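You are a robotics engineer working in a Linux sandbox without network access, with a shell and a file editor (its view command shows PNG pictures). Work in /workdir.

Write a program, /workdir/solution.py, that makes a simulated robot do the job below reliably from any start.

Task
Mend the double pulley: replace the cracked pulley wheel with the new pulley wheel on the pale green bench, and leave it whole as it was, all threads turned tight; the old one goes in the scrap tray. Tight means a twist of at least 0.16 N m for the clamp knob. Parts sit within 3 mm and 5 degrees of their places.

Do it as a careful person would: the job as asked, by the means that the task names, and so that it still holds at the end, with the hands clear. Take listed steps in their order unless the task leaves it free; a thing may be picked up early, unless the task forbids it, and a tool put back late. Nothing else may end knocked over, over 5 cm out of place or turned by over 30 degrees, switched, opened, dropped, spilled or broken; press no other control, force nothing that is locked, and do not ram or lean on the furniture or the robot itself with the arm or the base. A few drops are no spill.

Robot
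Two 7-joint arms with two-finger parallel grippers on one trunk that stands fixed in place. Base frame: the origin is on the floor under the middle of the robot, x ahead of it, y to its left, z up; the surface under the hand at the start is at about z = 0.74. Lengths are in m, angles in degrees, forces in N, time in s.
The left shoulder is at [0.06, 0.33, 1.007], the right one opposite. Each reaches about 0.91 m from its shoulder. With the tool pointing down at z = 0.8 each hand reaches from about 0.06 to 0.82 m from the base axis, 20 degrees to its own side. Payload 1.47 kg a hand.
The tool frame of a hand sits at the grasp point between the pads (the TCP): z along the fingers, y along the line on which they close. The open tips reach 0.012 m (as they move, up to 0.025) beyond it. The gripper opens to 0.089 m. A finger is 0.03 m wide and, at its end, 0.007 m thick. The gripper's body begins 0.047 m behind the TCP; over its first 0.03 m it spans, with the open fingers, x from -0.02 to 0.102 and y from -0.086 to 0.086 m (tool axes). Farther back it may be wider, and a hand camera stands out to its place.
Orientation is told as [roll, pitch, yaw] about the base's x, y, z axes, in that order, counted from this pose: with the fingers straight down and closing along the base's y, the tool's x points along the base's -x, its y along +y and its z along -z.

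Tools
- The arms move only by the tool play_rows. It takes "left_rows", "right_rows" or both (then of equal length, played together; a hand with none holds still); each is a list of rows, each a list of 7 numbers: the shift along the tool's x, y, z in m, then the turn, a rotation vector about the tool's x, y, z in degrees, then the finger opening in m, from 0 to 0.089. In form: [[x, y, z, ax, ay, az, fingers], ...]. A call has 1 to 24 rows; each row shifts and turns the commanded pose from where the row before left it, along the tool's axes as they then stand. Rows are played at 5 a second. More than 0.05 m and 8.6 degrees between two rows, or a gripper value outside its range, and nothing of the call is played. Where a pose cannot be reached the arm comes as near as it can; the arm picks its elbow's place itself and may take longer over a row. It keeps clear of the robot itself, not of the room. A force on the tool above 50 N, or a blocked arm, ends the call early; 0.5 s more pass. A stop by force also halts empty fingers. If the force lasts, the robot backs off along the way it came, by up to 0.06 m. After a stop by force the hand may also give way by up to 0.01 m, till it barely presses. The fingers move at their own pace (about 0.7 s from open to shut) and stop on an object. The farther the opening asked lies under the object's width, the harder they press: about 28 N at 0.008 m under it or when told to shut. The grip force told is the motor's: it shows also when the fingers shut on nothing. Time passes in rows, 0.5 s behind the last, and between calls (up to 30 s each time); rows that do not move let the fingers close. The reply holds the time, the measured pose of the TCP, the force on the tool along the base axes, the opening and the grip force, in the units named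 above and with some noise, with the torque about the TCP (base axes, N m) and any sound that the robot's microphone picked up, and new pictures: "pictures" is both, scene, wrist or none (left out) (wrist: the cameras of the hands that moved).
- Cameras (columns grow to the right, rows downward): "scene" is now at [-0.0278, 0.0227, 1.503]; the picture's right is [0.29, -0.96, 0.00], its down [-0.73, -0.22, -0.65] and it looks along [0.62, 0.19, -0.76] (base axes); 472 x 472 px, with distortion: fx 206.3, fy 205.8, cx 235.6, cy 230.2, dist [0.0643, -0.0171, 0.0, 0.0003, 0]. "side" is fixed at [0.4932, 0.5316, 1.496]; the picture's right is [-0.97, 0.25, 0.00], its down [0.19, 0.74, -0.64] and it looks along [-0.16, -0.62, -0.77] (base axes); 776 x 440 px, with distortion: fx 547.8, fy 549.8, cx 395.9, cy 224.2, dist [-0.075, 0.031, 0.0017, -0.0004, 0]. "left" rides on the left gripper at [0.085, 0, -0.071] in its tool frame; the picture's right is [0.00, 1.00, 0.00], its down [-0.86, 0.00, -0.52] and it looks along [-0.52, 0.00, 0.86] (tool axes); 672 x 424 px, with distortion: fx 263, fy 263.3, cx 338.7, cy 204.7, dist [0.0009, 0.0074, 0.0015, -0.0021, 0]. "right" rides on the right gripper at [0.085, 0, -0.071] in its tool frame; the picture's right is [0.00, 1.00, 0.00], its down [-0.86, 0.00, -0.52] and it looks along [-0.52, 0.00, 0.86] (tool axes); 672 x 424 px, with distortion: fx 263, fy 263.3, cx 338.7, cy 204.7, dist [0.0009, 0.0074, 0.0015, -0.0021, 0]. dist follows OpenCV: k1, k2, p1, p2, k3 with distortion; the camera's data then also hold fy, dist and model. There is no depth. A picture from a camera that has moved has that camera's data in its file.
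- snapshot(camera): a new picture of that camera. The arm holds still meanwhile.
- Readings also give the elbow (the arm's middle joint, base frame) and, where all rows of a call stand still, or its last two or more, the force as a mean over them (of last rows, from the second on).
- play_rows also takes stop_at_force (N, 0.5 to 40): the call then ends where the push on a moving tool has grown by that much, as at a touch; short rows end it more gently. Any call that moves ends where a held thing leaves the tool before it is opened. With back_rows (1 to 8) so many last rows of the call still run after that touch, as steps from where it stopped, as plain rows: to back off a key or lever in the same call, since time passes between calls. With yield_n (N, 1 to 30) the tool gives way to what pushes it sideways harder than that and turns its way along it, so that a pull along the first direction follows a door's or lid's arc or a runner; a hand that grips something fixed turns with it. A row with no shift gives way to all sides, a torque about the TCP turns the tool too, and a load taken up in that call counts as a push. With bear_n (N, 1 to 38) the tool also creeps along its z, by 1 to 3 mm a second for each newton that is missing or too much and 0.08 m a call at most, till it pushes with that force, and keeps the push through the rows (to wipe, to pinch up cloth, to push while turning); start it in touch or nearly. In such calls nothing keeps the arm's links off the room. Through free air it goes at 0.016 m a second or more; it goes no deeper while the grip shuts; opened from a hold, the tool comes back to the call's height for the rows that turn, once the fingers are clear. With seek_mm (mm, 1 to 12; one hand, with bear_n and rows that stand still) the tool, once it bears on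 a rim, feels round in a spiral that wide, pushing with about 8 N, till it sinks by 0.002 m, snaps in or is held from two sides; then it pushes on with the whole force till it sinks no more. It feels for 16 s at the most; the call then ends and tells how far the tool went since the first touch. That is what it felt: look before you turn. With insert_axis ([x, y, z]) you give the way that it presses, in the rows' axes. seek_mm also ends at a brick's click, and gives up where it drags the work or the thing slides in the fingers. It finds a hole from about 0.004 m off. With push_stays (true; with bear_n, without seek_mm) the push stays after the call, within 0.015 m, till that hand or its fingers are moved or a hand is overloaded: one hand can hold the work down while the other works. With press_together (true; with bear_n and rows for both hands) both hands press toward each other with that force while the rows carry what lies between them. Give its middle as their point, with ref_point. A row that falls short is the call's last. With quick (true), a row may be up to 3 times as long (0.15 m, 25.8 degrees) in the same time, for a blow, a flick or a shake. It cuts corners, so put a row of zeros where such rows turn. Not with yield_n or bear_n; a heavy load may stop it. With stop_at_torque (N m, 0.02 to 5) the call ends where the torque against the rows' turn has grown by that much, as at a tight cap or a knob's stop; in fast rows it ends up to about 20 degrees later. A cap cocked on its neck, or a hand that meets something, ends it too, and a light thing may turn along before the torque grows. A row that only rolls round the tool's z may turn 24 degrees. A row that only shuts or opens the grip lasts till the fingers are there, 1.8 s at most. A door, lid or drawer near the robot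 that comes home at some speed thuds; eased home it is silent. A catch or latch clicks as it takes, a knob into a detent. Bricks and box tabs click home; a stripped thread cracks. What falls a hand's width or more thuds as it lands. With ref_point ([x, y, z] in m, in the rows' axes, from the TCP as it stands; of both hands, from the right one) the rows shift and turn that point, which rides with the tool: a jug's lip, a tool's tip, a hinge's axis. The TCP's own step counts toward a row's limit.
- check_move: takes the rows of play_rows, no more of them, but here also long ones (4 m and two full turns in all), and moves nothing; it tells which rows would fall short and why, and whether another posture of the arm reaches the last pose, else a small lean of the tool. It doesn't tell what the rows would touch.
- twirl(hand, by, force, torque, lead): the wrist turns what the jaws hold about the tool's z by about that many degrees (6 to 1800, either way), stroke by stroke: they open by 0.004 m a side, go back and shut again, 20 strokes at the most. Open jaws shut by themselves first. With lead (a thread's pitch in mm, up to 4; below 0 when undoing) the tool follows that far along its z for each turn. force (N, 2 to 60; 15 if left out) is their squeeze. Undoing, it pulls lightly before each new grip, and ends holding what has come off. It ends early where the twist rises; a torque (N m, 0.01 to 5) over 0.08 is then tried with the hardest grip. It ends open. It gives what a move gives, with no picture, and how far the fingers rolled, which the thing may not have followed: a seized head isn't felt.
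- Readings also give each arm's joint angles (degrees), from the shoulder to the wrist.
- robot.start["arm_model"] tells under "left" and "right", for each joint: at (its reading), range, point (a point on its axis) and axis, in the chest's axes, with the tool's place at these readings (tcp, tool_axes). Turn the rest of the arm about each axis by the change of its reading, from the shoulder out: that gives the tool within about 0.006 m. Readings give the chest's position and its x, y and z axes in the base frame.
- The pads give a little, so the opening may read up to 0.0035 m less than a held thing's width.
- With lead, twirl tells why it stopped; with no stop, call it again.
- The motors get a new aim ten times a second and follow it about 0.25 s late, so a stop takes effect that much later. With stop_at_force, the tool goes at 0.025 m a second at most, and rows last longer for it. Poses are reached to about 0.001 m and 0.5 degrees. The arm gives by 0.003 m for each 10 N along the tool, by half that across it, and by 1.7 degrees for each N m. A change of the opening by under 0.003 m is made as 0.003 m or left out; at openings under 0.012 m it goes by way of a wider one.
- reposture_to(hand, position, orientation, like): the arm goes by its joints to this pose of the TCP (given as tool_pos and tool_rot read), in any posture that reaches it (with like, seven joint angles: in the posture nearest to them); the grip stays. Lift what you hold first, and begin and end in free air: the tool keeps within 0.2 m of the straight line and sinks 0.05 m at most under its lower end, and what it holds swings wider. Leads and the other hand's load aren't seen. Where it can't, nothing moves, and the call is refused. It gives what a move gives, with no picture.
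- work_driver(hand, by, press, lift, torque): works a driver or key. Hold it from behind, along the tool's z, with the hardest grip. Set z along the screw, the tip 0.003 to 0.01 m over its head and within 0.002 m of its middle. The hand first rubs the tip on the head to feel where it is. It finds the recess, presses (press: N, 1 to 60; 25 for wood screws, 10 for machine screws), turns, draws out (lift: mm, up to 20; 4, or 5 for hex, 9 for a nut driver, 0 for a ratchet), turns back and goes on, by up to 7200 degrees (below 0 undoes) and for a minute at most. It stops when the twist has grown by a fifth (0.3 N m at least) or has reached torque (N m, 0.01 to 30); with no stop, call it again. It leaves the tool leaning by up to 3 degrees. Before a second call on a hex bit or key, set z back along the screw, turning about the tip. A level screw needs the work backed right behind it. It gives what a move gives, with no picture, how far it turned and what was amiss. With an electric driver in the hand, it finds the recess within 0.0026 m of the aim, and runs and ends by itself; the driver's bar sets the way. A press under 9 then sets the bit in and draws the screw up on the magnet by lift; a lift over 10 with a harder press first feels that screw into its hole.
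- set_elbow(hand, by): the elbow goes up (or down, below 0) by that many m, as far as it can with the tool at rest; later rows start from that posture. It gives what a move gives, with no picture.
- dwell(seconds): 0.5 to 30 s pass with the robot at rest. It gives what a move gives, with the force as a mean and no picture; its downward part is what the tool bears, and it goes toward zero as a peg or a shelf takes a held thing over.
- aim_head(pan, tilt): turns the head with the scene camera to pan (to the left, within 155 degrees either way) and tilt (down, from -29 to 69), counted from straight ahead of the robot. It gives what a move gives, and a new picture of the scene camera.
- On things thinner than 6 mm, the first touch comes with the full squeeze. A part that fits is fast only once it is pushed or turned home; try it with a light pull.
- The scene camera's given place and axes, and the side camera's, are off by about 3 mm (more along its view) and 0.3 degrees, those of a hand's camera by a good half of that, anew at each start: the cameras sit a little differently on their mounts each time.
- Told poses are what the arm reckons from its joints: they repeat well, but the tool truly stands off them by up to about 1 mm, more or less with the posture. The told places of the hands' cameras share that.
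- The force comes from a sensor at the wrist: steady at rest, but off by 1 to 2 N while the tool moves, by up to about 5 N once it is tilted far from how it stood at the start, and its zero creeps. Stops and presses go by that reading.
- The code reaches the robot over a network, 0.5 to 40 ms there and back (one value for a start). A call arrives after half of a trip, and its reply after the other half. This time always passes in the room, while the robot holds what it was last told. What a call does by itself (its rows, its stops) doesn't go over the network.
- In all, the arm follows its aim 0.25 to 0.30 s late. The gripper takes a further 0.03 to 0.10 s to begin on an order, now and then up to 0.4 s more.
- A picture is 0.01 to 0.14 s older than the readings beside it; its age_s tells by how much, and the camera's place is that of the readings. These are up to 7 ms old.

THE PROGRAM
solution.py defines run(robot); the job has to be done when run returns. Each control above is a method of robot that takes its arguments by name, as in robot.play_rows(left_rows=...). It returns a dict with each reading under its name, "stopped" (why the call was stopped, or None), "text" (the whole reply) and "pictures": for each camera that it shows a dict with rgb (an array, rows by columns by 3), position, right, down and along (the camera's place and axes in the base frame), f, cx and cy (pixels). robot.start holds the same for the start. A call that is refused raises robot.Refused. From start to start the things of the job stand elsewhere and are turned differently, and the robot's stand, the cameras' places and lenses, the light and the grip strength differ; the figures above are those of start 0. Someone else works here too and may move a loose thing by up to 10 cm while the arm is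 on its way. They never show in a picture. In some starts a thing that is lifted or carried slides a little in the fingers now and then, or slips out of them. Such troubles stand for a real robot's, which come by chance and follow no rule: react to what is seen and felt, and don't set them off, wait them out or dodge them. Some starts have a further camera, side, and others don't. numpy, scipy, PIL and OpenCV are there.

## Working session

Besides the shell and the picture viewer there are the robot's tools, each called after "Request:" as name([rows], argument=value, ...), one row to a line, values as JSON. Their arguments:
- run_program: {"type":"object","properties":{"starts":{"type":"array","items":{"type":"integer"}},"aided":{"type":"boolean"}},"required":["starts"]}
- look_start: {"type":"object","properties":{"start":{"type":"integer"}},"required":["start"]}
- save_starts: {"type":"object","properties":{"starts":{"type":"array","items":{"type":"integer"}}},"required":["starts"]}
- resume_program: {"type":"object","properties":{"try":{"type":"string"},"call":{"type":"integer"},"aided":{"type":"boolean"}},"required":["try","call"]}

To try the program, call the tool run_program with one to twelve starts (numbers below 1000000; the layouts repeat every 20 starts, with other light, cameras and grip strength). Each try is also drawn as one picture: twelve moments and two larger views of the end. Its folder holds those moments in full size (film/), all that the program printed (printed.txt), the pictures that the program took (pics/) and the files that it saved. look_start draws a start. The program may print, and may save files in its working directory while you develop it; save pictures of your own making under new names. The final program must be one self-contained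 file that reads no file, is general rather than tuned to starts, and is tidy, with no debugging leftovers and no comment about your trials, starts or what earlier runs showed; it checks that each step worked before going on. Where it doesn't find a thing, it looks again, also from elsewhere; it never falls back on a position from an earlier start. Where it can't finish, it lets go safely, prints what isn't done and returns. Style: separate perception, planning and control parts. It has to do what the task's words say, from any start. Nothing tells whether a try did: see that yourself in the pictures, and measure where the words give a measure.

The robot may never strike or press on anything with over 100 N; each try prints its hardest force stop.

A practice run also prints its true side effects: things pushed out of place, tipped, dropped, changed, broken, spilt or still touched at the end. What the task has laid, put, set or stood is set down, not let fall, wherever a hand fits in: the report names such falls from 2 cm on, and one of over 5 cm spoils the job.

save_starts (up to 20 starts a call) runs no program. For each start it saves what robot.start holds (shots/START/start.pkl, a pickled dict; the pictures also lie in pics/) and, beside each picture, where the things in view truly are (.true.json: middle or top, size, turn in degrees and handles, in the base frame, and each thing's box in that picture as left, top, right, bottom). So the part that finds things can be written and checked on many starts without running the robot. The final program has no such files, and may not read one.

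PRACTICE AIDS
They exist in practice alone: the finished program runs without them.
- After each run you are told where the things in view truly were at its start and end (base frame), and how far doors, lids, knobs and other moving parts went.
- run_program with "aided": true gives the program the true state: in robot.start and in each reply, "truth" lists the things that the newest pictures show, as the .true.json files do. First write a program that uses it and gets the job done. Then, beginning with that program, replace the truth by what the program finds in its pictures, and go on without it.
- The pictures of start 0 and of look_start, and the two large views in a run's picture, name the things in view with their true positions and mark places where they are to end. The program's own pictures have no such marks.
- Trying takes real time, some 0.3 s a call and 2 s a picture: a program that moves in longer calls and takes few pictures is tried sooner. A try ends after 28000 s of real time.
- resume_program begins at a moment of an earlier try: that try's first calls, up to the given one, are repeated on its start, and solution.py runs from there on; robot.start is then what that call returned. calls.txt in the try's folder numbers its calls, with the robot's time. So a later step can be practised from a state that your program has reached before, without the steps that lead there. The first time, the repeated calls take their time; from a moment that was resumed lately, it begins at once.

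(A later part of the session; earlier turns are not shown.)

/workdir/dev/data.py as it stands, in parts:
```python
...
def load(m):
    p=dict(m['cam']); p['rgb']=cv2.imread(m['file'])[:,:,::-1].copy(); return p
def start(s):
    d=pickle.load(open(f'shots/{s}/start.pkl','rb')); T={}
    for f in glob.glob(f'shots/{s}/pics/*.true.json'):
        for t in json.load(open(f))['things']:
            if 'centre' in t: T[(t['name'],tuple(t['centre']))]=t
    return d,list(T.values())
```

```bash
cd /workdir && cat src/c_planning.py
```

```text
# ======================================================================================
# Planning
# ======================================================================================

WIDE_OPEN = 0.089
BOARD_SIZE = (0.23, 0.09)
# Board, base plate, clamps and studs: place along the pulley, length, width and height.
PULLEY_BLOCKS = ((0.0, *BOARD_SIZE, 0.02), (0.0, 0.18, 0.034, WHEEL_SEAT),
                 (-0.095, 0.03, 0.024, 0.04), (0.095, 0.03, 0.024, 0.04),
                 (-0.04, 0.01, 0.01, STUD_TOP), (0.04, 0.01, 0.01, STUD_TOP))
CARD_SLOPE, CARD_HEIGHT = 1.5, 0.28
LEAN_LOW, LEAN_HIGH = -20, 60


@dataclass(eq=False)
class Thing:
    """A part or the tray: where it was last known, and the height of its foot over the bench."""
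    kind: Kind
    xy: np.ndarray
    yaw: float = 0.0
    foot: float = 0.0
    on_stud: bool = False


@dataclass
class Grab:
    """A way to take a fallen part. The bite is how far the fingertips get below its middle."""
    xy: np.ndarray
    z: float
    yaw: float
    lean: float
    opening: float
    bite: float


def tip_depth(opening):
    """How far the fingertips reach below the grasp point."""
    return float(np.interp(opening, [0.025, 0.045, 0.058, 0.07, 0.089],
                           [0.025, 0.0233, 0.0214, 0.0187, 0.0122]))


def grip_height(kind):
    """The grasp point's height over the foot of a held part. The tips clear the plate under a knob."""
    return tip_depth(kind.width) + (0.004 if kind is KNOB else 0.001)


def free_opening(kind):
    """An opening that passes round the part with room to spare."""
    return kind.width + 0.016


class Reach:
    """Where an arm gets to with its fingers pointing down. Over the pivot, its upper arm is upright."""

    def __init__(self, side):
        self.sense = 1 if side == "left" else -1
        self.shoulder = np.array([0.06, 0.33 * self.sense])
        self.rest = np.array([0.33, 0.42 * self.sense])
        self.pivot = self.shoulder + 0.46 * direction(-35 * self.sense)
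        self.work_yaw = 180 - 90 * self.sense

    @staticmethod
    def radius(z):
        return np.sqrt(0.649 ** 2 - (z - 0.76) ** 2) + 0.055

    def covers(self, xy):
        away = np.linalg.norm(xy - self.shoulder, axis=-1)
        return (away > 0.2) & (away < self.radius(0.88))

    def pulled_in(self, xy, z):
        return self.shoulder + (xy - self.shoulder) * min(1, self.radius(z) / distance(xy, self.shoulder))

    def middle_yaw(self, xy):
        """The yaw at which the wrist is in the middle of its range."""
        return heading(xy - self.shoulder) + 180

    def yaws(self, xy, yaw=0.0, period=0):
        """The yaws within the wrist's range that equal the given one, give or take periods."""
        period = period or 10
        yaws = yaw % period + np.arange(-360, 720, period)
        return yaws[abs(yaws - self.middle_yaw(xy)) <= 160]

    def nearest_yaw(self, xy, wanted, yaw=0.0, period=0):
        yaws = self.yaws(xy, yaw, period)
        return float(yaws[np.argmin(abs(yaws - wanted))])

    def forward_yaw(self, xy):
        return self.nearest_yaw(xy, 180 - 180 * self.sense)


def hand_shape(opening, load=None, lean=0.0):
    """Points under the hand and its load, from the grasp point at yaw 0. A lean raises the camera."""
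    def slab(back, front, inner, outer):
        ahead = np.linspace(back, front, int((front - back) / 0.01) + 2)
        aside = np.linspace(inner, outer, int((outer - inner) / 0.01) + 2)
        return np.array([(x, sign * y) for x in ahead for y in aside for sign in (-1, 1)])

    half = opening / 2
    layers = [(-tip_depth(opening), slab(-0.015, 0.015, half, half + 0.011)),
              (0.010, slab(-0.018, 0.018, half, half + 0.028)),
              (0.028, slab(-0.018, 0.018, half, half + 0.044)),
              (0.047, slab(-0.110, 0.025, 0.0, 0.025)),
              (0.072, slab(-0.045, 0.057, 0.0, 0.045))]
    if load:
        kind = load.kind
        layers.append((-grip_height(kind), slab(-kind.length / 2, kind.length / 2, 0.0, kind.width / 2)))
    points = np.concatenate([np.insert(flat, 2, rise, axis=1) for rise, flat in layers])
    return Rotation.from_euler("y", lean, degrees=True).apply(points)


class Workspace:
    """A map of the bench: where it is bare, where the things are, and how high the rest may be."""
    STEP = 0.004

    def __init__(self):
        self.cells = grid(BENCH_MIDDLE, 0.6, self.STEP)
        self.bare = np.zeros(self.cells.shape[:2], bool)
        self.explained = self.bare.copy()
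        self.bench = ROUGH_BENCH_Z
        self.studs = None
        self.things = []

    def add_view(self, view):
        patches, count = ndimage.label(ndimage.binary_opening(view.shows_bench(self.cells, self.bench)))
        sizes = np.bincount(patches.ravel(), minlength=count + 1) * self.STEP ** 2
        self.bare |= (patches > 0) & (sizes[patches] > 0.003)

    def covered(self, xy, yaw, length, width, rounding=0.0):
        local = abs(turned(self.cells - xy, -yaw)) - [length / 2 - rounding, width / 2 - rounding]
        return np.linalg.norm(np.maximum(local, 0), axis=-1) <= rounding

    def on_pulley(self, xy):
        local = abs(turned(xy - self.studs.mean(axis=0), -heading(self.studs[1] - self.studs[0])))
        return bool(np.all(local < np.array(BOARD_SIZE) / 2))

    def blocks(self, without):
        """The known things as blocks: middle, yaw, length, width, corner radius and height."""
        for thing in self.things:
            kind = thing.kind
            top = 0.0 if thing is without else thing.foot + kind.height
            if kind is TRAY:
                for turn, out, length in ((0, kind.length, kind.width), (90, kind.width, kind.length)):
                    for yaw in (thing.yaw + turn, thing.yaw + turn + 180):
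                        yield thing.xy + (out / 2 - 0.003) * direction(yaw), yaw, 0.008, length, 0.0, top
                top = TRAY_FLOOR
            yield thing.xy, thing.yaw, kind.length, kind.width, kind.width / 2 * (kind.period != 180), top
        if self.studs is not None:
            yaw = heading(self.studs[1] - self.studs[0])
            for along, length, width, top in PULLEY_BLOCKS:
                yield self.studs.mean(axis=0) + along * direction(yaw), yaw, length, width, 0.0, top

    def heights(self, without=None):
        """Heights over the bench. What is neither bare nor known is taken for a leaning card."""
        known = np.zeros(self.bare.shape)
        for xy, yaw, length, width, rounding, top in self.blocks(without):
            known = np.maximum(known, top * self.covered(xy, yaw, length, width, rounding))
            self.explained |= self.covered(xy, yaw, length + 0.036, width + 0.036, rounding + 0.018)
        strange = ~(self.bare | self.explained) & (self.bare.cumsum(axis=0) > 0)
        rows = np.arange(len(strange))[:, None]
        depth = (rows - np.maximum.accumulate(np.where(strange, 0, rows), axis=0)) * self.STEP
        cards = np.minimum(depth * CARD_SLOPE, CARD_HEIGHT)
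        cards[strange & (rows > (rows * self.bare).max())] = CARD_HEIGHT
        return np.maximum(known, ndimage.grey_opening(cards, size=(1, 5)))

    def lookup(self, values, xy):
        index = np.moveaxis((xy - self.cells[0, 0]) / self.STEP, -1, 0)
        return ndimage.map_coordinates(values, index, order=1, mode="nearest")

    def ground(self, thing):
        """What a fallen part can lie on, as z for any places: not off the bench or on a look-alike."""
        possible = self.bare | self.explained
        for other in self.things:
            if other is not thing and other.kind.colour == thing.kind.colour:
                possible &= ~self.covered(other.xy, other.yaw, other.kind.length, other.kind.width)
        heights = np.where(possible, self.heights(without=thing), CARD_HEIGHT)
        return lambda xy: self.bench + self.lookup(heights, xy)

    def lowest(self, heights, shape, poses):
        """The lowest z of the grasp point at which the hand is clear in all these poses (x, y, yaw)."""
        under = np.array([pose[:2] + turned(shape[:, :2], pose[2]) for pose in poses])
        return self.bench + float((self.lookup(heights, under) - shape[:, 2]).max())

    def best_grab(self, reach, thing, lie):
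        """The best way to take a fallen part. A round one that has to be turned is taken with a lean."""
        kind, heights, tilt_to = thing.kind, self.heights(without=thing), heading(lie.axes[2])
        on_side = kind is not PLATE and 15 < lie.tilt < 150
        yaws = reach.yaws(thing.xy, tilt_to, 90) if on_side else reach.yaws(thing.xy, thing.yaw, kind.period)
        options = [(lie.centre, yaw, 0, 0.0) for yaw in yaws]
        for yaw in yaws:
            along = 0.03 * lie.axes[0] if kind is PLATE else 0.008 * np.append(direction(yaw), 0)
            options += [(lie.centre + along, yaw, 0, -0.001), (lie.centre - along, yaw, 0, -0.001)]
        if kind is not PLATE and lie.tilt > 30:
            period = 360 if kind is KNOB or lie.tilt < 75 else 180
            back = (0.008 if kind is KNOB else 0.003) * np.sin(np.radians(lie.tilt))
            options += [(lie.centre - back * np.append(direction(yaw), 0), yaw, LEAN_LOW, 0.007)
                        for yaw in (reach.yaws(thing.xy, tilt_to + 180, period) if on_side else yaws)]
        rated = []
        for point, yaw, lean, bonus in options:
            opening = np.ptp(lie.edges[:, :2] @ direction(yaw + 90)) + 0.01
            down, aside = tip_depth(opening) * direction(lean)
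            xy = point[:2] + 0.7 * aside * direction(yaw)
            clear = self.lowest(heights, hand_shape(opening, lean=lean), [(*xy, yaw)])
            z = max(clear + 0.001, point[2] + down - 0.015)
            grab = Grab(xy, z, yaw, lean, opening, point[2] + down - z)
            rated.append((min(grab.bite, 0.008) + bonus - 1e-5 * abs(yaw - reach.work_yaw), grab))
        return max(rated, key=lambda pair: pair[0])[1]

    def laying_pose(self, reach, thing, lie, grab, spot):
        """The yaw and lean for laying down a grabbed part: upright, or ready to be turned over."""
        if not grab.lean:
            top_to_camera = grab.yaw + reach.work_yaw + 180 - heading(lie.axes[2])
            wanted = nearest_angle(top_to_camera, reach.middle_yaw(spot)) if lie.tilt > 30 else grab.yaw
            return self.best_yaw(reach, Thing(thing.kind, spot, 90.0), wanted), 0.0
        lean = min(grab.lean + lie.tilt, LEAN_HIGH)
        heights = ndimage.maximum_filter(self.heights(without=thing), 7)
        shape = hand_shape(free_opening(thing.kind), lean=lean)
        yaws = reach.work_yaw + np.array([0, -15, 15, -30, 30, -45, 45, -60, 60])
        return min(yaws, key=lambda yaw: self.lowest(heights, shape, [(*spot, yaw)])), lean

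    def way_out(self, thing, lie, shifts):
        """Of these shifts, the one that takes a fallen part to the most open ground without climbing."""
        ground, stages = self.ground(thing), np.linspace(0.25, 1, 4)[:, None, None, None]
        surround = lie.edges[:, None, :2] + 0.025 * stages * direction(np.arange(0, 360, 45))
        return min(shifts, key=lambda shift: ground(surround + shift).mean()
                   + ground(lie.edges[:, None, :2] + stages * shift).mean())

    def pressing_pose(self, reach, thing, lie):
        """A pose (x, y, yaw) near a fallen part's middle in which shut fingers get down on to it."""
        heights, shape = ndimage.maximum_filter(self.heights(without=thing), 3), hand_shape(0.0)
        places = [thing.xy, *(thing.xy + 0.35 * thing.kind.width * direction(np.arange(0, 360, 45)))]
        yaws = sorted(reach.yaws(thing.xy, thing.yaw, 45), key=lambda yaw: abs(yaw - reach.work_yaw))
        return min((np.append(xy, yaw) for xy in places for yaw in yaws),
                   key=lambda pose: max(self.lowest(heights, shape, [pose]), lie.centre[2] + tip_depth(0)))

    def room(self, reach, thing):
        """The yaws at which a standing part can be gripped, and the room that each leaves the hand."""
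        yaws = reach.yaws(thing.xy, thing.yaw if thing.kind.period else 0.0, thing.kind.period)
        heights = self.heights(without=thing)
        shape, room = hand_shape(free_opening(thing.kind)), np.full(len(yaws), 0.015)
        for rise in np.unique(shape[:, 2]):
            points = shape[shape[:, 2] == rise, :2]
            free = heights < thing.foot + grip_height(thing.kind) + rise + 0.002
            gaps = (ndimage.distance_transform_edt(free) - ndimage.distance_transform_edt(~free)) * self.STEP
            room = np.minimum(room, [self.lookup(gaps, thing.xy + turned(points, yaw)).min() for yaw in yaws])
        return yaws, room

    def best_yaw(self, reach, thing, wanted):
        yaws, room = self.room(reach, thing)
        return float(yaws[np.argmax(room - 2e-5 * abs(yaws - wanted))])

    def route(self, start, goal, opening, load):
        """The lowest way between two poses (x, y, yaw): its poses, and the height to keep."""
        start, goal = np.array(start), np.array(goal)
        ways = [[start, goal]]
        ways += [[start, np.array([*corner, yaw]), goal] for yaw in (start[2], goal[2])
                 for corner in ((start[0], goal[1]), (goal[0], start[1]))]
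        heights = ndimage.maximum_filter(self.heights(without=load), 5)
        levels = [self.lowest(heights, hand_shape(opening, load),
                              np.concatenate([np.linspace(a, b, 40) for a, b in zip(way, way[1:])]))
                  for way in ways]
        best = 0 if levels[0] < max(self.bench + 0.13, min(levels) + 0.01) else int(np.argmin(levels))
        return ways[best][1:], levels[best] + 0.02

    def free_spot(self, thing, reaches):
        """A bare spot near the pulley for a part lying along y. Small parts leave room for the plate."""
        kind, away = thing.kind, self.cells - self.studs.mean(axis=0)
        room = ndimage.distance_transform_edt(self.bare & (self.heights(without=thing) == 0)) * self.STEP
        room = ndimage.minimum_filter1d(room, int((kind.length - kind.width) / self.STEP) + 1, axis=1)
        room = (room - kind.width / 2) * np.all([reach.covers(self.cells) for reach in reaches], axis=0)
        in_lane = (abs(away[..., 1]) < 0.1) & (kind is not PLATE)
        merit = np.minimum(room, 0.045) - 0.08 * np.linalg.norm(away, axis=-1) - 0.02 * in_lane
        best = np.unravel_index(np.where(room > 0.022, merit, -1).argmax(), merit.shape)
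        if room[best] <= 0.022:
            raise Failure(f"no room on the bench for the {kind.name}")
        return self.cells[best].copy()
```

```bash
cd /workdir && cat src/d_control.py; cat src/a_head.py; cat dev/x6.py; cat dev/build.sh
```

```text
# ======================================================================================
# Control
# ======================================================================================

SIDE_STIFFNESS = 6700.0


def tool_axes(roll, pitch, yaw):
    return Rotation.from_euler("xyz", [roll, pitch, yaw], degrees=True).as_matrix() @ np.diag([-1, 1, -1])


class Hand:
    """One arm with its gripper and camera. Every move starts from the last reading."""

    def __init__(self, robot, side):
        self.robot, self.side = robot, side
        self.reach = Reach(side)
        self.reply = robot.start
        self.opening = WIDE_OPEN
        self.mount = np.zeros(6)
        self.load = None

    def read(self, name):
        return np.array(self.reply[f"{self.side}_{name}"], float)

    @property
    def xy(self):
        return self.read("tool_pos")[:2]

    @property
    def z(self):
        return float(self.read("tool_pos")[2])

    @property
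    def yaw(self):
        """The yaw, counted on through whole turns as the wrist's last joint goes."""
        wrist = self.reach.sense * self.read("joint angles")[6]
        return float(nearest_angle(self.read("tool_rot")[2], self.reach.middle_yaw(self.xy) + wrist))

    @property
    def width(self):
        return float(self.read("grip_width"))

    @property
    def wound(self):
        """Whether the upper arm has rolled so far that the shoulder may come to its stop."""
        return abs(self.read("joint angles")[2]) > 65

    def play(self, steps, **options):
        """Play steps (a shift and a turn in the tool's axes each). True if a guard ended them."""
        rows = [[*map(float, step), self.opening] for step in steps]
        for first in range(0, len(rows), 24):
            self.reply = self.robot.play_rows(**{f"{self.side}_rows": rows[first:first + 24]}, **options)
            stopped = self.reply["stopped"]
            if stopped and self.load:
                self.reply = self.robot.dwell(seconds=0.5)
            if self.load and self.width < self.opening + 0.004:
                raise Slipped
            if stopped and not any(name.startswith("stop_at") for name in options):
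                raise Failure(f"the {self.side} arm was stopped: {stopped}")
            if stopped:
                return True
        return False

    def hold_still(self, rows=1, **options):
        self.play(np.zeros((rows, 6)), **options)

    def look(self):
        self.hold_still(pictures="wrist")
        return View(self.reply["pictures"][self.side], self.mount)

    def force(self):
        self.hold_still(3)
        return self.read("mean force")

    def twist(self):
        """The torque about the upright, as a mean of three readings at rest."""
        readings = [self.read("ft_torque")[2]]
        for _ in range(2):
            self.hold_still()
            readings.append(self.read("ft_torque")[2])
        return float(np.mean(readings))

    def set_opening(self, opening):
        if opening != self.opening:
            self.opening = opening
            self.hold_still(2)

    def grip(self, width):
        """Squeeze; true if the fingers have stopped on something of about this width."""
        self.set_opening(width - 0.012)
        return abs(self.width - width) < 0.005

    def release(self, opening):
        self.load = None
        self.set_opening(opening)

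    def move(self, xy, z, yaw, lean=0.0):
        """Go straight to a pose through free air."""
        shift = np.array([*xy, z]) - self.read("tool_pos")
        start, goal = np.array([*self.read("tool_rot")[:2], self.yaw]), np.array([0, lean, yaw])
        count = int(max(np.linalg.norm(shift) / 0.03, np.linalg.norm(goal - start) / 7.5)) + 1
        axes = [tool_axes(*angles) for angles in np.linspace(start, goal, count + 1)]
        self.play([[*(shift / count @ a), *Rotation.from_matrix(a.T @ b).as_rotvec(degrees=True)]
                   for a, b in zip(axes, axes[1:])])
        if np.linalg.norm([*xy, z] - self.read("tool_pos")) > 0.012 or abs(self.yaw - yaw) > 5:
            raise OutOfReach(f"the {self.side} arm cannot reach {np.round([*xy, z], 2)}")

    def settle(self, xy, z, yaw):
        """Go to a pose and correct what is left of the error."""
        for _ in range(3):
            self.move(xy, z, yaw)
            if distance(self.xy, xy) < 0.0004:
                break

    def shift(self, by, step=0.01, **guard):
        """Shift the hand without turning it. True if the guard ended the move."""
        count = int(np.linalg.norm(by) / step) + 1
        along = np.array(by) / count @ tool_axes(*self.read("tool_rot"))
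        return self.play([[*along, 0, 0, 0]] * count, **guard)

    def rise(self, z):
        if z > self.z + 0.001:
            self.shift([0, 0, z - self.z], 0.012)

    def feel(self, z, force, step=0.002):
        """Go up or down to a height; true if a push of this force came first."""
        return self.shift([0, 0, z - self.z], step, stop_at_force=force)

    def turn(self, angle, pitch=0.0, step=22.5, **guard):
        """Turn about the fingers' axis, anticlockwise from above, following a thread's pitch."""
        count = int(np.ceil(abs(angle) / step)) or 1
        return self.play([[0, 0, -pitch * angle / 360 / count, 0, 0, -angle / count]] * count, **guard)

    def unwind(self):
        """Roll the upright upper arm back to the middle of its range; the shoulder makes up for it."""
        with suppress(self.robot.Refused):
            self.reply = self.robot.set_elbow(hand=self.side, by=0.2)
            swing, _, roll, *others = self.read("joint angles").tolist()
            self.reply = self.robot.reposture_to(
                hand=self.side, position=self.read("tool_pos").tolist(),
                orientation=self.read("tool_rot").tolist(), like=[swing + roll, 0, 0, *others])


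"""Mend the double pulley: swap its cracked wheel for the new one and scrap the old one.

The file has four parts: perception (pictures to places), planning (where to park, how to
turn the hand, how high to travel), control (moves of one hand) and the job's steps.
Lengths are in m, angles in degrees, forces in N.
"""
from contextlib import suppress
from dataclasses import dataclass
from itertools import combinations

import cv2
import numpy as np
from scipy import ndimage
from scipy.optimize import least_squares
from scipy.spatial.transform import Rotation

ROUGH_BENCH_Z = 0.74
STUD_SPACING = 0.08
THREAD_PITCH = 0.00125

# Heights over the bench.
TRAY_FLOOR = 0.004
WHEEL_SEAT = 0.030
SPACER_SEAT = 0.048
PLATE_SEAT = 0.058
KNOB_SEAT = 0.066
THREAD_START = 0.0745
STUD_TOP = 0.0825


class Failure(Exception):
    """A step of the job could not be done."""


class OutOfReach(Failure):
    """A move has fallen short."""


class Slipped(Exception):
    """The held part has left the fingers."""


def direction(angle):
    """Unit vectors in the bench's plane at these angles."""
    angle = np.radians(angle)
    return np.stack([np.cos(angle), np.sin(angle)], axis=-1)


def heading(vector):
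    return float(np.degrees(np.arctan2(vector[1], vector[0])))


def turned(points, angle):
    return points @ np.array([direction(angle), direction(angle + 90)])


def nearest_angle(angle, to, period=360):
    """The angle, give or take whole periods, that lies nearest to another."""
    return to + (angle - to + period / 2) % period - period / 2


def distance(a, b):
    return float(np.linalg.norm(np.asarray(a)[:2] - np.asarray(b)[:2]))



_SHOW = ['brass', 'pulle', 'clamp']
def _run(robot):
    robot.start = dict(robot.start, pictures={}); job = _job[0] = Job(robot); sp = job.space
    sp.bench = .7395; sp.studs = np.array([[0.46958959927865995, 0.03973159409810775], [0.46971812773871385, 0.11979701448772602]]); job.hand.mount = np.array([9.324942743866462e-05, 0.0011338123649523718, 0.0022560620442961337, 0.15325649123731266, 0.005064593146340864, -0.2790847693738396]); job.worn_stud = sp.studs[0]
    A = np.array
    sp.things = T = [Thing(NEW_WHEEL, A([.312, .143])), Thing(TRAY, A([.371, -.108]), -93), Thing(KNOB, A([.501, -.094]), 30), Thing(KNOB, A([.373, .218]), 30),
        Thing(PLATE, A([.373, .044]), 90), Thing(SPACER, A([.481, .245])), Thing(OLD_WHEEL, sp.studs[0], 0, WHEEL_SEAT, True),
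        Thing(NEW_WHEEL, sp.studs[1], 0, WHEEL_SEAT, True), Thing(SPACER, sp.studs[1], 0, SPACER_SEAT, True)]
    list(job.sweep())
    job.recover(T[5]); print('RECOVERED first')
    rng = np.random.default_rng(1)
    for thing in [T[5]] * 5 + [T[0]] * 3 + [T[3]] * 2:
        hand = job.hand
        try:
            job.watch(thing, lambda: 90.0)
            yaw = sp.best_yaw(hand.reach, thing, 90.0)
            job.travel(thing.xy - 0.004 * direction(yaw), .13, yaw); hand.set_opening(free_opening(thing.kind))
            hand.move(hand.xy, hand.z, yaw, -20); hand.feel(sp.bench + .02, 3, step=.004); hand.shift([0, 0, .0007]); hand.set_opening(0.0); hand.rise(.87)
            spot = A([.46, .27]); yaw = rng.uniform(60, 120); job.travel(spot, .14, yaw); hand.move(spot, hand.z, yaw, 63); hand.feel(sp.bench + .02, 3, step=.004)
            hand.release(free_opening(thing.kind)); hand.rise(.87); hand.move(hand.xy, hand.z, hand.yaw); thing.xy = spot
            print('STOOD', thing.kind.name)
            job.recover(thing); print('RECOVERED', thing.kind.name)
            if distance(thing.xy, spot) < .07 and thing is not T[5] or rng.uniform() < 0: pass
        except Slipped:
            print('slipped'); hand.release(free_opening(thing.kind)); hand.rise(.89); thing.xy = hand.xy; job.recover(thing)
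        if distance(thing.xy, [.46, .27]) < .08:
            job.handle(thing, lambda t: job.set_down(t, A([.29, .0] if t is T[5] else [.30, .13] if t is T[0] else [.36, .21]), 90.0))
    print('ALL DONE')
#!/bin/bash
# build.sh [extra files...]  -> solution.py
cd /workdir; cat src/[a-e]_*.py "$@" > solution.py; python -c "import solution" && wc -l solution.py
```

```bash
cd /workdir && awk '/STOOD/{buf=""} {buf=buf"\n"$0} END{print buf}' runs/033_start80/printed.txt | cut -c1-200 | grep -v "sightings" | tail -n +37 | head -70; ls runs/033_start80 runs/033_start80/pics | tail -20; python - <<'E'
import pickle,glob,numpy as np
f=sorted(glob.glob('shots/*/start.pkl'))[0]
s=pickle.load(open(f,'rb'))
m=s['arm_model']['left']
for k,v in m.items():
    print(k, v if k!='joints' else '')
    if k=='joints':
        for j in v: print('  ',j)
E
```

```text
517 play t_rows=5 _force=3 t 1935.1 [0.2902, 0.1816, 0.864] [0.3, 34.1, 120.0] F [0.1, 0.7, -2.0] T -0.04 w 0.0572 J [-92, -1, 58, -115]  SHORT
518 play t_rows=2 t 1936.3 [0.2901, 0.1816, 0.8641] [0.3, 34.1, 120.0] F [0.23, 0.66, -1.46] T -0.05 w 0.0733 J [-92, -1, 58, -115]  
519 play t_rows=1 t 1937.0 [0.2903, 0.1815, 0.8703] [0.3, 34.1, 120.0] F [0.5, 0.5, -1.6] T -0.07 w 0.0733 J [-88, 0, 59, -115]  
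520 play t_rows=5 t 1938.6 [0.2903, 0.1811, 0.87] [-0.1, -0.2, 119.8] F [-0.4, 0.0, -0.8] T -0.01 w 0.0733 J [-65, 25, 106, -81]  
# < relay True
# > inspect (.,<new pulley wheel [0.2902 0.1816] y19 f0.0181 >) 
521 play t_rows=15 t 1942.3 [0.2511, 0.1735, 0.8702] [-0.3, 0.2, 12.4] F [-0.2, 0.2, -0.6] T -0.01 w 0.0733 J [-63, -71, 115, -98]  
522 play t_rows=2 t 1943.5 [0.2511, 0.1735, 0.8702] [-0.3, 0.2, 12.4] F [-0.22, 0.27, -0.55] T -0.01 w 0.0889 J [-63, -71, 115, -98]  
523 play t_rows=1 ctures=wrist t 1944.2 [0.2511, 0.1735, 0.8702] [-0.3, 0.2, 12.4] F [-0.21, 0.26, -0.55] T -0.01 w 0.0889 J [-63, -71, 115, -98]  
TRUTH []
524 play t_rows=12 t 1947.4 [0.2988, 0.1425, 0.8691] [-0.2, -0.1, 102.4] F [-0.9, 0.7, -1.0] T 0.0 w 0.0889 J [-68, 14, 118, -80]  
#  > unwind (.) 
525 play t_rows=6 t 1949.6 [0.437, 0.0652, 0.9288] [0.0, 0.1, 99.8] F [-0.6, 0.2, -0.5] T -0.01 w 0.0889 J [-74, 1, 141, -72]  
526 set_ hand=left by=0.2 t 1951.4 [0.4369, 0.0662, 0.9287] [0.1, 0.0, 99.7] F [-0.7, 0.4, -0.8] T -0.01 w 0.0889 J [-97, -41, 133, -5]  
527 repo hand=left sition=[0.4369, 0.0662, 0.9287] tation=[0.1, 0.0, 99.7] like=[36.19999999999999, 0, 0, 122.7, -5.5, 56.9, -41.0] t 1954.1 [0.4373, 0.0663, 0.9288] [0.1, 0.0, 99.7] F [-0.6, 0.1, -0.
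528 play t_rows=6 t 1956.1 [0.2983, 0.142, 0.8694] [-0.1, 0.0, 102.0] F [0.0, 0.3, -0.1] T 0.0 w 0.0889 J [-38, -21, 75, -30]  
529 play t_rows=1 ctures=wrist t 1956.9 [0.2983, 0.142, 0.8695] [-0.1, -0.1, 102.0] F [-0.32, 0.26, -0.53] T -0.01 w 0.0889 J [-38, -21, 75, -30]  
TRUTH []
530 play t_rows=13 t 1960.2 [0.3293, 0.1909, 0.8695] [0.2, -0.2, -167.6] F [-0.8, 0.1, -0.5] T -0.01 w 0.0889 J [-26, 52, 52, -27]  
531 play t_rows=1 ctures=wrist t 1961.0 [0.3293, 0.1907, 0.8697] [0.2, -0.2, -167.8] F [-0.54, 0.09, -0.62] T -0.01 w 0.0889 J [-26, 51, 52, -27]  
TRUTH [('clamp kno', [0.373, 0.218, 0.75], 90.0, 0)]
532 play t_rows=12 t 1964.1 [0.2818, 0.2208, 0.869] [0.3, -0.1, -77.4] F [-0.4, 0.4, -0.9] T -0.01 w 0.0889 J [-6, 132, 31, -40]  
533 play t_rows=1 ctures=wrist t 1964.8 [0.2818, 0.2209, 0.8688] [0.2, -0.1, -77.6] F [-0.39, 0.12, -0.65] T -0.01 w 0.0889 J [-6, 132, 31, -40]  
TRUTH [('pulley wh', [0.217, 0.282, 0.749], -126.0, 180)]
#  > refresh (.,(.,.,.,.),<new pulley wheel [0.2902 0.1816] y19 f0.0181 >) 
#  > find_fallen ((.,.,.,.),new pulley wheel,[0.2902 0.1816],0.1500,.) 
534 play t_rows=24 t 1974.8 [0.377, 0.2945, 0.9793] [0.1, -0.1, 102.1] F [-0.2, 0.1, -0.5] T -0.01 w 0.0889 J [-48, -38, 69, -50]  
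535 play t_rows=11 t 1977.5 [0.4198, 0.329, 1.0305] [0.0, 0.0, 20.0] F [-0.3, -0.1, -0.7] T 0.0 w 0.0889 J [-54, -115, 88, -62]  
536 play t_rows=1 t 1978.3 [0.4205, 0.3301, 1.0292] [0.0, 0.0, 20.1] F [-0.5, 0.1, -0.5] T -0.01 w 0.0889 J [-55, -115, 88, -62]  
537 play t_rows=1 ctures=wrist t 1979.0 [0.4204, 0.3301, 1.0292] [0.0, 0.0, 20.1] F [-0.55, 0.0, -0.39] T -0.01 w 0.0889 J [-55, -115, 88, -62]  
TRUTH []
538 play t_rows=8 t 1981.3 [0.4193, 0.1002, 1.0283] [0.3, 0.1, -0.1] F [-0.6, 0.3, -1.1] T 0.0 w 0.0889 J [-67, -113, 124, -45]  
539 play t_rows=1 ctures=wrist t 1982.0 [0.4188, 0.1002, 1.0285] [0.1, -0.1, -0.1] F [-0.46, 0.1, -0.54] T -0.01 w 0.0889 J [-66, -113, 123, -46]  
TRUTH [('pulley wh', [0.47, 0.12, 0.779], -90.0, 0), ('brass spa', [0.47, 0.12, 0.793], -90.0, 0)]
540 play t_rows=8 t 1985.3 [0.4208, -0.1196, 1.0294] [0.3, 0.0, -0.1] F [-0.4, 0.2, -0.4] T 0.0 w 0.0889 J [-33, -136, 76, 23]  
541 play t_rows=1 ctures=wrist t 1986.0 [0.4204, -0.12, 1.0294] [0.2, 0.0, -0.1] F [-0.49, 0.13, -0.52] T -0.01 w 0.0889 J [-33, -136, 76, 23]  
TRUTH [('clamp kno', [0.501, -0.094, 0.75], 150.0, 0)]
542 play t_rows=5 t 1988.0 [0.3202, -0.2006, 1.0302] [-0.3, 0.3, -0.1] F [-0.3, 0.2, -0.5] T -0.01 w 0.0889 J [-27, -123, 83, 25]  
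543 play t_rows=1 ctures=wrist t 1988.8 [0.3203, -0.2002, 1.0299] [-0.3, 0.3, -0.1] F [-0.44, 0.11, -0.57] T -0.01 w 0.0889 J [-27, -123, 83, 25]  
TRUTH []
544 play t_rows=9 t 1991.3 [0.5445, -0.0948, 1.0298] [0.0, 0.0, 0.0] F [-0.4, 0.0, -1.2] T 0.0 w 0.0889 J [-27, -146, 55, 41]  
545 play t_rows=1 ctures=wrist t 1992.0 [0.5444, -0.0949, 1.0299] [0.0, 0.0, 0.0] F [-0.42, 0.14, -0.52] T 0.0 w 0.0889 J [-27, -146, 55, 41]  
TRUTH [('clamp kno', [0.501, -0.094, 0.75], 150.0, 0)]
546 play t_rows=8 t 1994.2 [0.5797, 0.1201, 1.0307] [-0.1, 0.0, 0.0] F [-0.8, 0.1, -0.7] T 0.0 w 0.0889 J [-37, -166, 52, 20]  
547 play t_rows=1 ctures=wrist t 1995.0 [0.58, 0.1203, 1.0312] [0.0, 0.0, 0.0] F [-0.54, 0.07, -0.44] T 0.0 w 0.0889 J [-37, -166, 52, 20]  
TRUTH []
548 play t_rows=9 t 1997.6 [0.6, 0.3806, 1.0301] [0.3, 0.0, 30.1] F [-0.4, 0.6, -0.5] T 0.0 w 0.0889 J [-50, -165, 37, 18]  
549 play t_rows=1 ctures=wrist t 1998.3 [0.5999, 0.3798, 1.0301] [0.3, 0.0, 30.0] F [-0.39, 0.35, -0.37] T 0.0 w 0.0889 J [-50, -165, 37, 18]  
TRUTH []
550 play t_rows=12 t 2001.3 [0.3197, 0.1998, 1.0289] [0.2, -0.2, 0.2] F [-0.5, 0.3, -0.5] T 0.0 w 0.0889 J [-20, -139, 54, -41]  
551 play t_rows=1 ctures=wrist t 2002.1 [0.32, 0.1995, 1.0289] [0.1, -0.1, 0.3] F [-0.44, 0.24, -0.47] T -0.01 w 0.0889 J [-20, -139, 54, -40]  
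TRUTH [('clamp kno', [0.373, 0.218, 0.75], 90.0, 0)]
#  > find_fallen ((.,.,.,.,.,.,.,.),new pulley wheel,[0.5  0.05],0.5000,.) 
Traceback (most recent call last):
  File "solution.py", line 1456, in run
    try: _run(_Spy(robot))
         ~~~~^^^^^^^^^^^^^
  File "solution.py", line 1482, in _run
    job.recover(thing); print('RECOVERED', thing.kind.name)
    ~~~~~~~~~~~^^^^^^^
  File "solution.py", line 1428, in g
    try: r = f(*a, **k)
             ~^^^^^^^^^
  File "solution.py", line 1153, in recover
    lie = self.inspect(thing)
  File "solution.py", line 1428, in g
    try: r = f(*a, **k)
             ~^^^^^^^^^
  File "solution.py", line 966, in inspect
    raise Failure(f"the {thing.kind.name} is not to be seen")
runs/033_start80:
calls.txt
film.png
map.png
printed.txt
solution.py
at [62.64, -27.21, -23.84, 117.9, -10.68, 87.35, -138.28]
range [[-175.0, 175.0], [-116.0, 118.0], [-175.0, 175.0], [-3.0, 181.0], [-175.0, 175.0], [-95.0, 178.0], [-175.0, 175.0]]
point [[0.06, 0.33, 0.0], [0.06, 0.33, 0.0], [-0.0016, 0.449, 0.2606], [0.0369, 0.4208, 0.2825], [0.3046, 0.2016, 0.3426], [0.3046, 0.2016, 0.3426], [0.3614, 0.1511, 0.2456]]
axis [[0.0, 0.0, -1.0], [0.8881, 0.4596, 0.0], [0.2101, -0.406, -0.8894], [0.6471, 0.7397, -0.1848], [-0.746, 0.6643, 0.0466], [0.665, 0.7468, 0.0003], [0.0001, -0.0004, 1.0]]
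slides [False, False, False, False, False, False, False]
tcp [0.3614, 0.1512, 0.0958]
tool_axes [[-1.0, -0.0007, 0.0001], [-0.0007, 1.0, 0.0004], [-0.0001, 0.0004, -1.0]]ls: cannot access 'runs/033_start80/pics': No such file or directory
```

```bash
cd /workdir && sed -n '/^class Lie/,$p' src/b_perception.py | head -220; grep -n "^def \|^class " src/b_perception.py
```

```text
class Lie:
    """How a part lies: its middle, its own axes as rows, and points on its edges."""
    centre: np.ndarray
    axes: np.ndarray
    edges: np.ndarray
    score: float

    @property
    def tilt(self):
        return float(np.degrees(np.arccos(self.axes[2, 2])))


def ramp(values, low, high):
    return np.clip((values - low) / (high - low), 0, 1)


def pixel_looks(rgb):
    """How far each pixel has each look. Colours are judged against the bench's pale green."""
    logs = np.log(cv2.GaussianBlur(rgb.astype(np.float32), (0, 0), 0.9) + 6)
    warm, sallow = logs[..., 0] - logs[..., 1], logs[..., 1] - logs[..., 2]
    greenish = (sallow - warm > 0.09) & (warm < -0.02) & (abs(sallow) < 0.2) & (logs[..., 1] > 4)
    tones = np.stack([warm, sallow, logs[..., 0] + logs[..., 1]])
    bench = np.median(tones[:, greenish], axis=1) if greenish.sum() > 2000 else USUAL_BENCH_TONES
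    warm, sallow, light = tones - np.reshape(bench, (3, 1, 1))
    return {
        "light": light,
        "dark": -light,
        "black": ramp(light, -1.1, -1.7) * ramp(np.hypot(warm, sallow), 0.45, 0.3),
        "green": ramp(np.hypot(warm, sallow), 0.09, 0.04) * ramp(light, -1.6, -1.2),
        "grey": ramp(0.5 * warm - 0.87 * sallow, 0.03, 0.10) * ramp(warm, 0.3, 0.2)
        * ramp(warm, -0.1, -0.03),
        "yellow": ramp(sallow, 0.15, 0.45) * ramp(sallow - warm, 0.0, 0.15),
        "red": ramp(warm, 0.4, 0.9) * ramp(sallow, 0.5, 0.3),
        "brown": ramp(warm, 0.08, 0.2) * ramp(warm, 0.7, 0.5) * ramp(sallow, 0.0, 0.1)
        * ramp(sallow - warm, 0.15, 0.05),
    }


class View:
    """A picture with its camera. A mount is a small shift and turn of the camera's given pose."""

    def __init__(self, picture, mount=(0.0,) * 6):
        self.picture = picture
        self.looks = pixel_looks(picture["rgb"])
        self.set_mount(mount)

    def set_mount(self, mount):
        axes = np.array([self.picture[k] for k in ("right", "down", "along")], float)
        self.position = np.array(self.picture["position"], float) + np.array(mount[:3]) @ axes
        self.axes = Rotation.from_rotvec(mount[3:], degrees=True).as_matrix() @ axes

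    def project(self, xy, z):
        """The columns and rows of these points; far outside the picture if behind the camera."""
        points = np.concatenate([xy, np.broadcast_to(z, xy.shape[:-1])[..., None]], axis=-1)
        local = (points - self.position) @ self.axes.T
        depth = np.maximum(local[..., 2], 1e-3)
        x, y = np.clip(local[..., 0] / depth, -1.5, 1.5), np.clip(local[..., 1] / depth, -1.5, 1.5)
        camera = self.picture
        k1, k2, p1, p2, k3 = camera.get("dist", (0,) * 5)
        r2 = x * x + y * y
        gain = 1 + r2 * (k1 + r2 * (k2 + r2 * k3))
        across = x * gain + 2 * p1 * x * y + p2 * (r2 + 2 * x * x)
        down = y * gain + p1 * (r2 + 2 * y * y) + 2 * p2 * x * y
        return camera["f"] * across + camera["cx"], camera.get("fy", camera["f"]) * down + camera["cy"]

    def sample(self, look, xy, z):
        """The look at these points; NaN where they lie outside the picture."""
        columns, rows = self.project(xy, z)
        return ndimage.map_coordinates(self.looks[look], [rows, columns], order=1, cval=np.nan)

    def shows_bench(self, xy, z):
        """Which points are seen as bare bench. A hand's body fills the picture's last rows."""
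        rows = self.project(xy, z)[1]
        return (self.sample("green", xy, z) > 0.5) & (rows < 0.87 * len(self.looks["green"]))

    def slant(self, xy, z):
        """How far from straight down the camera sees this point."""
        return heading([self.position[2] - z, distance(self.position, xy)])

    def pixel_size(self, xy, z):
        return float(np.linalg.norm(self.position - [*xy, z])) / self.picture["f"]


def grid(centre, half, step):
    ticks = np.arange(-round(half / step), round(half / step) + 1) * step
    return np.stack(np.meshgrid(ticks, ticks, indexing="ij"), axis=-1) + centre


def edge_score(view, outline, centres, yaw, foot, gap):
    """For each centre: how well, from -1 to 1, the picture shows the outline around it."""
    normals = turned(outline.normals, yaw)
    points = centres[:, None] + turned(outline.points, yaw)
    faces_camera = ((view.position[:2] - points) * normals).sum(axis=-1) > 0
    z = foot + np.where(faces_camera, outline.bottom, outline.top)
    step = (view.sample(outline.look, points - gap * normals, z)
            - view.sample(outline.look, points + gap * normals, z))
    return np.tanh(1.5 * np.nan_to_num(step)).mean(axis=1)


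def fit(view, outlines, period, xy, foot, reach):
    """Fit outlines within reach of xy, from coarse to fine. The thing stands at height foot."""
    pixel = view.pixel_size(xy, foot)

    def scores(centres, yaw, gap):
        return np.mean([edge_score(view, o, centres, yaw, foot, min(gap, 0.7 * o.radius))
                        for o in outlines], axis=0)

    step, turn = reach / 5, 6.0
    centres, yaws = grid(xy, reach, step).reshape(-1, 2), np.arange(0, period or 1, turn)
    while step > 0.00004:
        table = np.array([scores(centres, yaw, max(step, 1.2 * pixel)) for yaw in yaws])
        row, column = np.unravel_index(table.argmax(), table.shape)
        xy, yaw, step, turn = centres[column], yaws[row], step / 2, turn / 2
        centres = grid(xy, 2 * step, step).reshape(-1, 2)
        yaws = yaw + turn * np.arange(-2, 3) if period else [0]
    return Sighting(xy, float(yaw), float(scores(xy[None], yaw, max(0.002, 3 * pixel))[0]))


def find(view, kind, foot, around, within):
    """All things of a kind that the view shows near a place, the clearest first."""
    outline = kind.outlines[0]
    step = outline.radius / 8
    cells = grid(around, within + 2 * outline.radius, step)
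    shade = view.sample(outline.look, cells, foot + (outline.top + outline.bottom) / 2)
    seen = np.isfinite(shade)
    shade = np.where(seen, shade, np.nanmedian(view.looks[outline.look]))
    radii = np.linalg.norm(grid(0, 14, 1), axis=-1)
    inside, outside = radii <= 7, (radii >= 10) & (radii <= 14)
    blob = cv2.filter2D(shade, -1, inside / inside.sum() - outside / outside.sum())
    peaks = seen & (blob == ndimage.maximum_filter(blob, 9)) & (blob > 0.12)
    seeds = cells[peaks][np.argsort(-blob[peaks])[:8]]
    fits = [fit(view, kind.outlines, kind.period, seed, foot, outline.radius / 2) for seed in seeds]
    fits = [s for s in fits if s.score >= kind.least_score and distance(s.xy, around) <= within]
    return sorted(fits, key=lambda s: -s.score)


def sag(view, kind, xy, yaw, foot):
    """How far a held part hangs below the height at which it was gripped; 0 if that is unclear."""
    drops = np.arange(0, kind.height, 0.0005)
    scores = [np.mean([edge_score(view, o, xy[None], yaw, foot - drop, 0.0012) for o in kind.outlines])
              for drop in drops]
    return float(drops[np.argmax(scores)]) if max(scores) > 0.5 and kind is not PLATE else 0.0


def likeness(views, colour, points):
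    """How well the views agree, from 0 to 1, that something of this colour is at these points."""
    votes = np.array([view.sample(colour, points[..., :2], points[..., 2]) for view in views])
    return (np.nansum(votes, axis=0) / np.maximum(np.isfinite(votes).sum(axis=0), 3)) ** 2


def edge_points(kind, margin):
    """Points on a part's outer edges, counted from its middle and moved outward by a margin."""
    widest = max(kind.outlines, key=lambda outline: outline.radius)
    rings = [np.insert((o.points + margin * o.normals)[::2], 2, z - kind.height / 2, axis=1)
             for o in ((widest, KNOB_NECK) if kind is KNOB else (widest,))
             for z in (o.top + margin, o.bottom - margin)]
    return np.concatenate(rings)


def find_fallen(views, kind, around, within, ground):
    """How a part lies that may be any way up near a place; None if it is not seen.

    Many guessed poses are improved by ever smaller random steps, and the worse ones are dropped.
    A good pose fills the part's colour in all views and rests on the ground. The black wheel
    is told from the fingers and from shadows by the light hub on one of its faces.
    """
    inner, outer = edge_points(kind, -0.001), edge_points(kind, 0.002)
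    hubs = [np.insert(0.009 * direction(np.arange(0, 360, 45)), 2, side * kind.height / 2, axis=1)
            for side in (-1, 1)]
    random = np.random.default_rng(0)

    def rate(centres, axes):
        inside, outside = centres[:, None] + inner @ axes, centres[:, None] + outer @ axes
        gaps = inside[..., 2] - ground(inside[..., :2])
        fill = likeness(views, kind.colour, inside) - likeness(views, kind.colour, outside) / 2
        if kind is NEW_WHEEL:
            dark = [likeness(views, kind.colour, centres[:, None] + hub @ axes).mean(axis=1) for hub in hubs]
            fill -= np.min(dark, axis=0)[:, None] / 2
        return (fill - ramp(gaps, 0.0, -0.004)).mean(axis=1) - ramp(abs(gaps).min(axis=1), 0.003, 0.03)

    def jolted(axes, spread):
        return axes @ Rotation.from_rotvec(spread * random.normal(size=(len(axes), 3))).as_matrix()

    cells = grid(around, within, 0.004).reshape(-1, 2)
    spots = np.concatenate([np.c_[cells, ground(cells) + rise] for rise in np.arange(0.004, 0.04, 0.005)])
    spots = spots[likeness(views, kind.colour, spots) > 0.4]
    if not len(spots):
        return None
    count = 1536
    centres = random.choice(spots, count)
    axes = Rotation.from_euler("z", random.uniform(0, 360, (count, 1)), degrees=True).as_matrix()
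    axes[::2] = jolted(axes[::2], 3.0)
    scores = rate(centres, axes)
    for stage in range(9):
        kept = np.argsort(-scores)[:count >> stage]
        centres, axes, scores = centres[kept], axes[kept], scores[kept]
        for _ in range(4):
            step, parents = 0.007 * 0.68 ** stage, np.arange(count) % len(kept)
            shifted = centres[parents] + step * random.normal(size=(count, 3))
            swung = jolted(axes[parents], 3 * step / np.sqrt(kind.length * kind.width))
            rates = rate(shifted, swung).reshape(-1, len(kept))
            best = rates.argmax(axis=0) * len(kept) + np.arange(len(kept))
            gain = rates.max(axis=0) > scores
            centres[gain], axes[gain] = shifted[best[gain]], swung[best[gain]]
            scores = np.maximum(scores, rates.max(axis=0))
    best = scores.argmax()
    lie = Lie(centres[best], axes[best], centres[best] + edge_points(kind, 0.0) @ axes[best], scores[best])
    if kind is not KNOB and lie.tilt > 90:
        lie.axes[1:] *= -1
    return lie if lie.score > 0.36 else None


def find_studs(view, bench):
    """The pulley's two studs: a pair of knobs with the red plate between them."""
    knobs = find(view, KNOB, bench + KNOB_SEAT, BENCH_MIDDLE, BENCH_RADIUS)
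    for first, second in combinations(knobs, 2):
        studs = np.array([first.xy, second.xy])
        red = view.sample("red", grid(studs.mean(axis=0), 0.006, 0.003), bench + KNOB_SEAT)
        if abs(distance(*studs) - STUD_SPACING) < 0.01 and red.mean() > 0.6:
            return studs
10:class Outline:
23:def circle(look, radius, top, bottom=None, lobes=0.0):
30:def rectangle(look, length, width, top, bottom):
39:class Kind:
68:class Sighting:
75:class Lie:
87:def ramp(values, low, high):
91:def pixel_looks(rgb):
113:class View:
158:def grid(centre, half, step):
163:def edge_score(view, outline, centres, yaw, foot, gap):
174:def fit(view, outlines, period, xy, foot, reach):
193:def find(view, kind, foot, around, within):
211:def sag(view, kind, xy, yaw, foot):
219:def likeness(views, colour, points):
225:def edge_points(kind, margin):
234:def find_fallen(views, kind, around, within, ground):
287:def find_studs(view, bench):
298:def cracked_side(views, studs, bench):
307:def calibrate(views, studs, bench):
```

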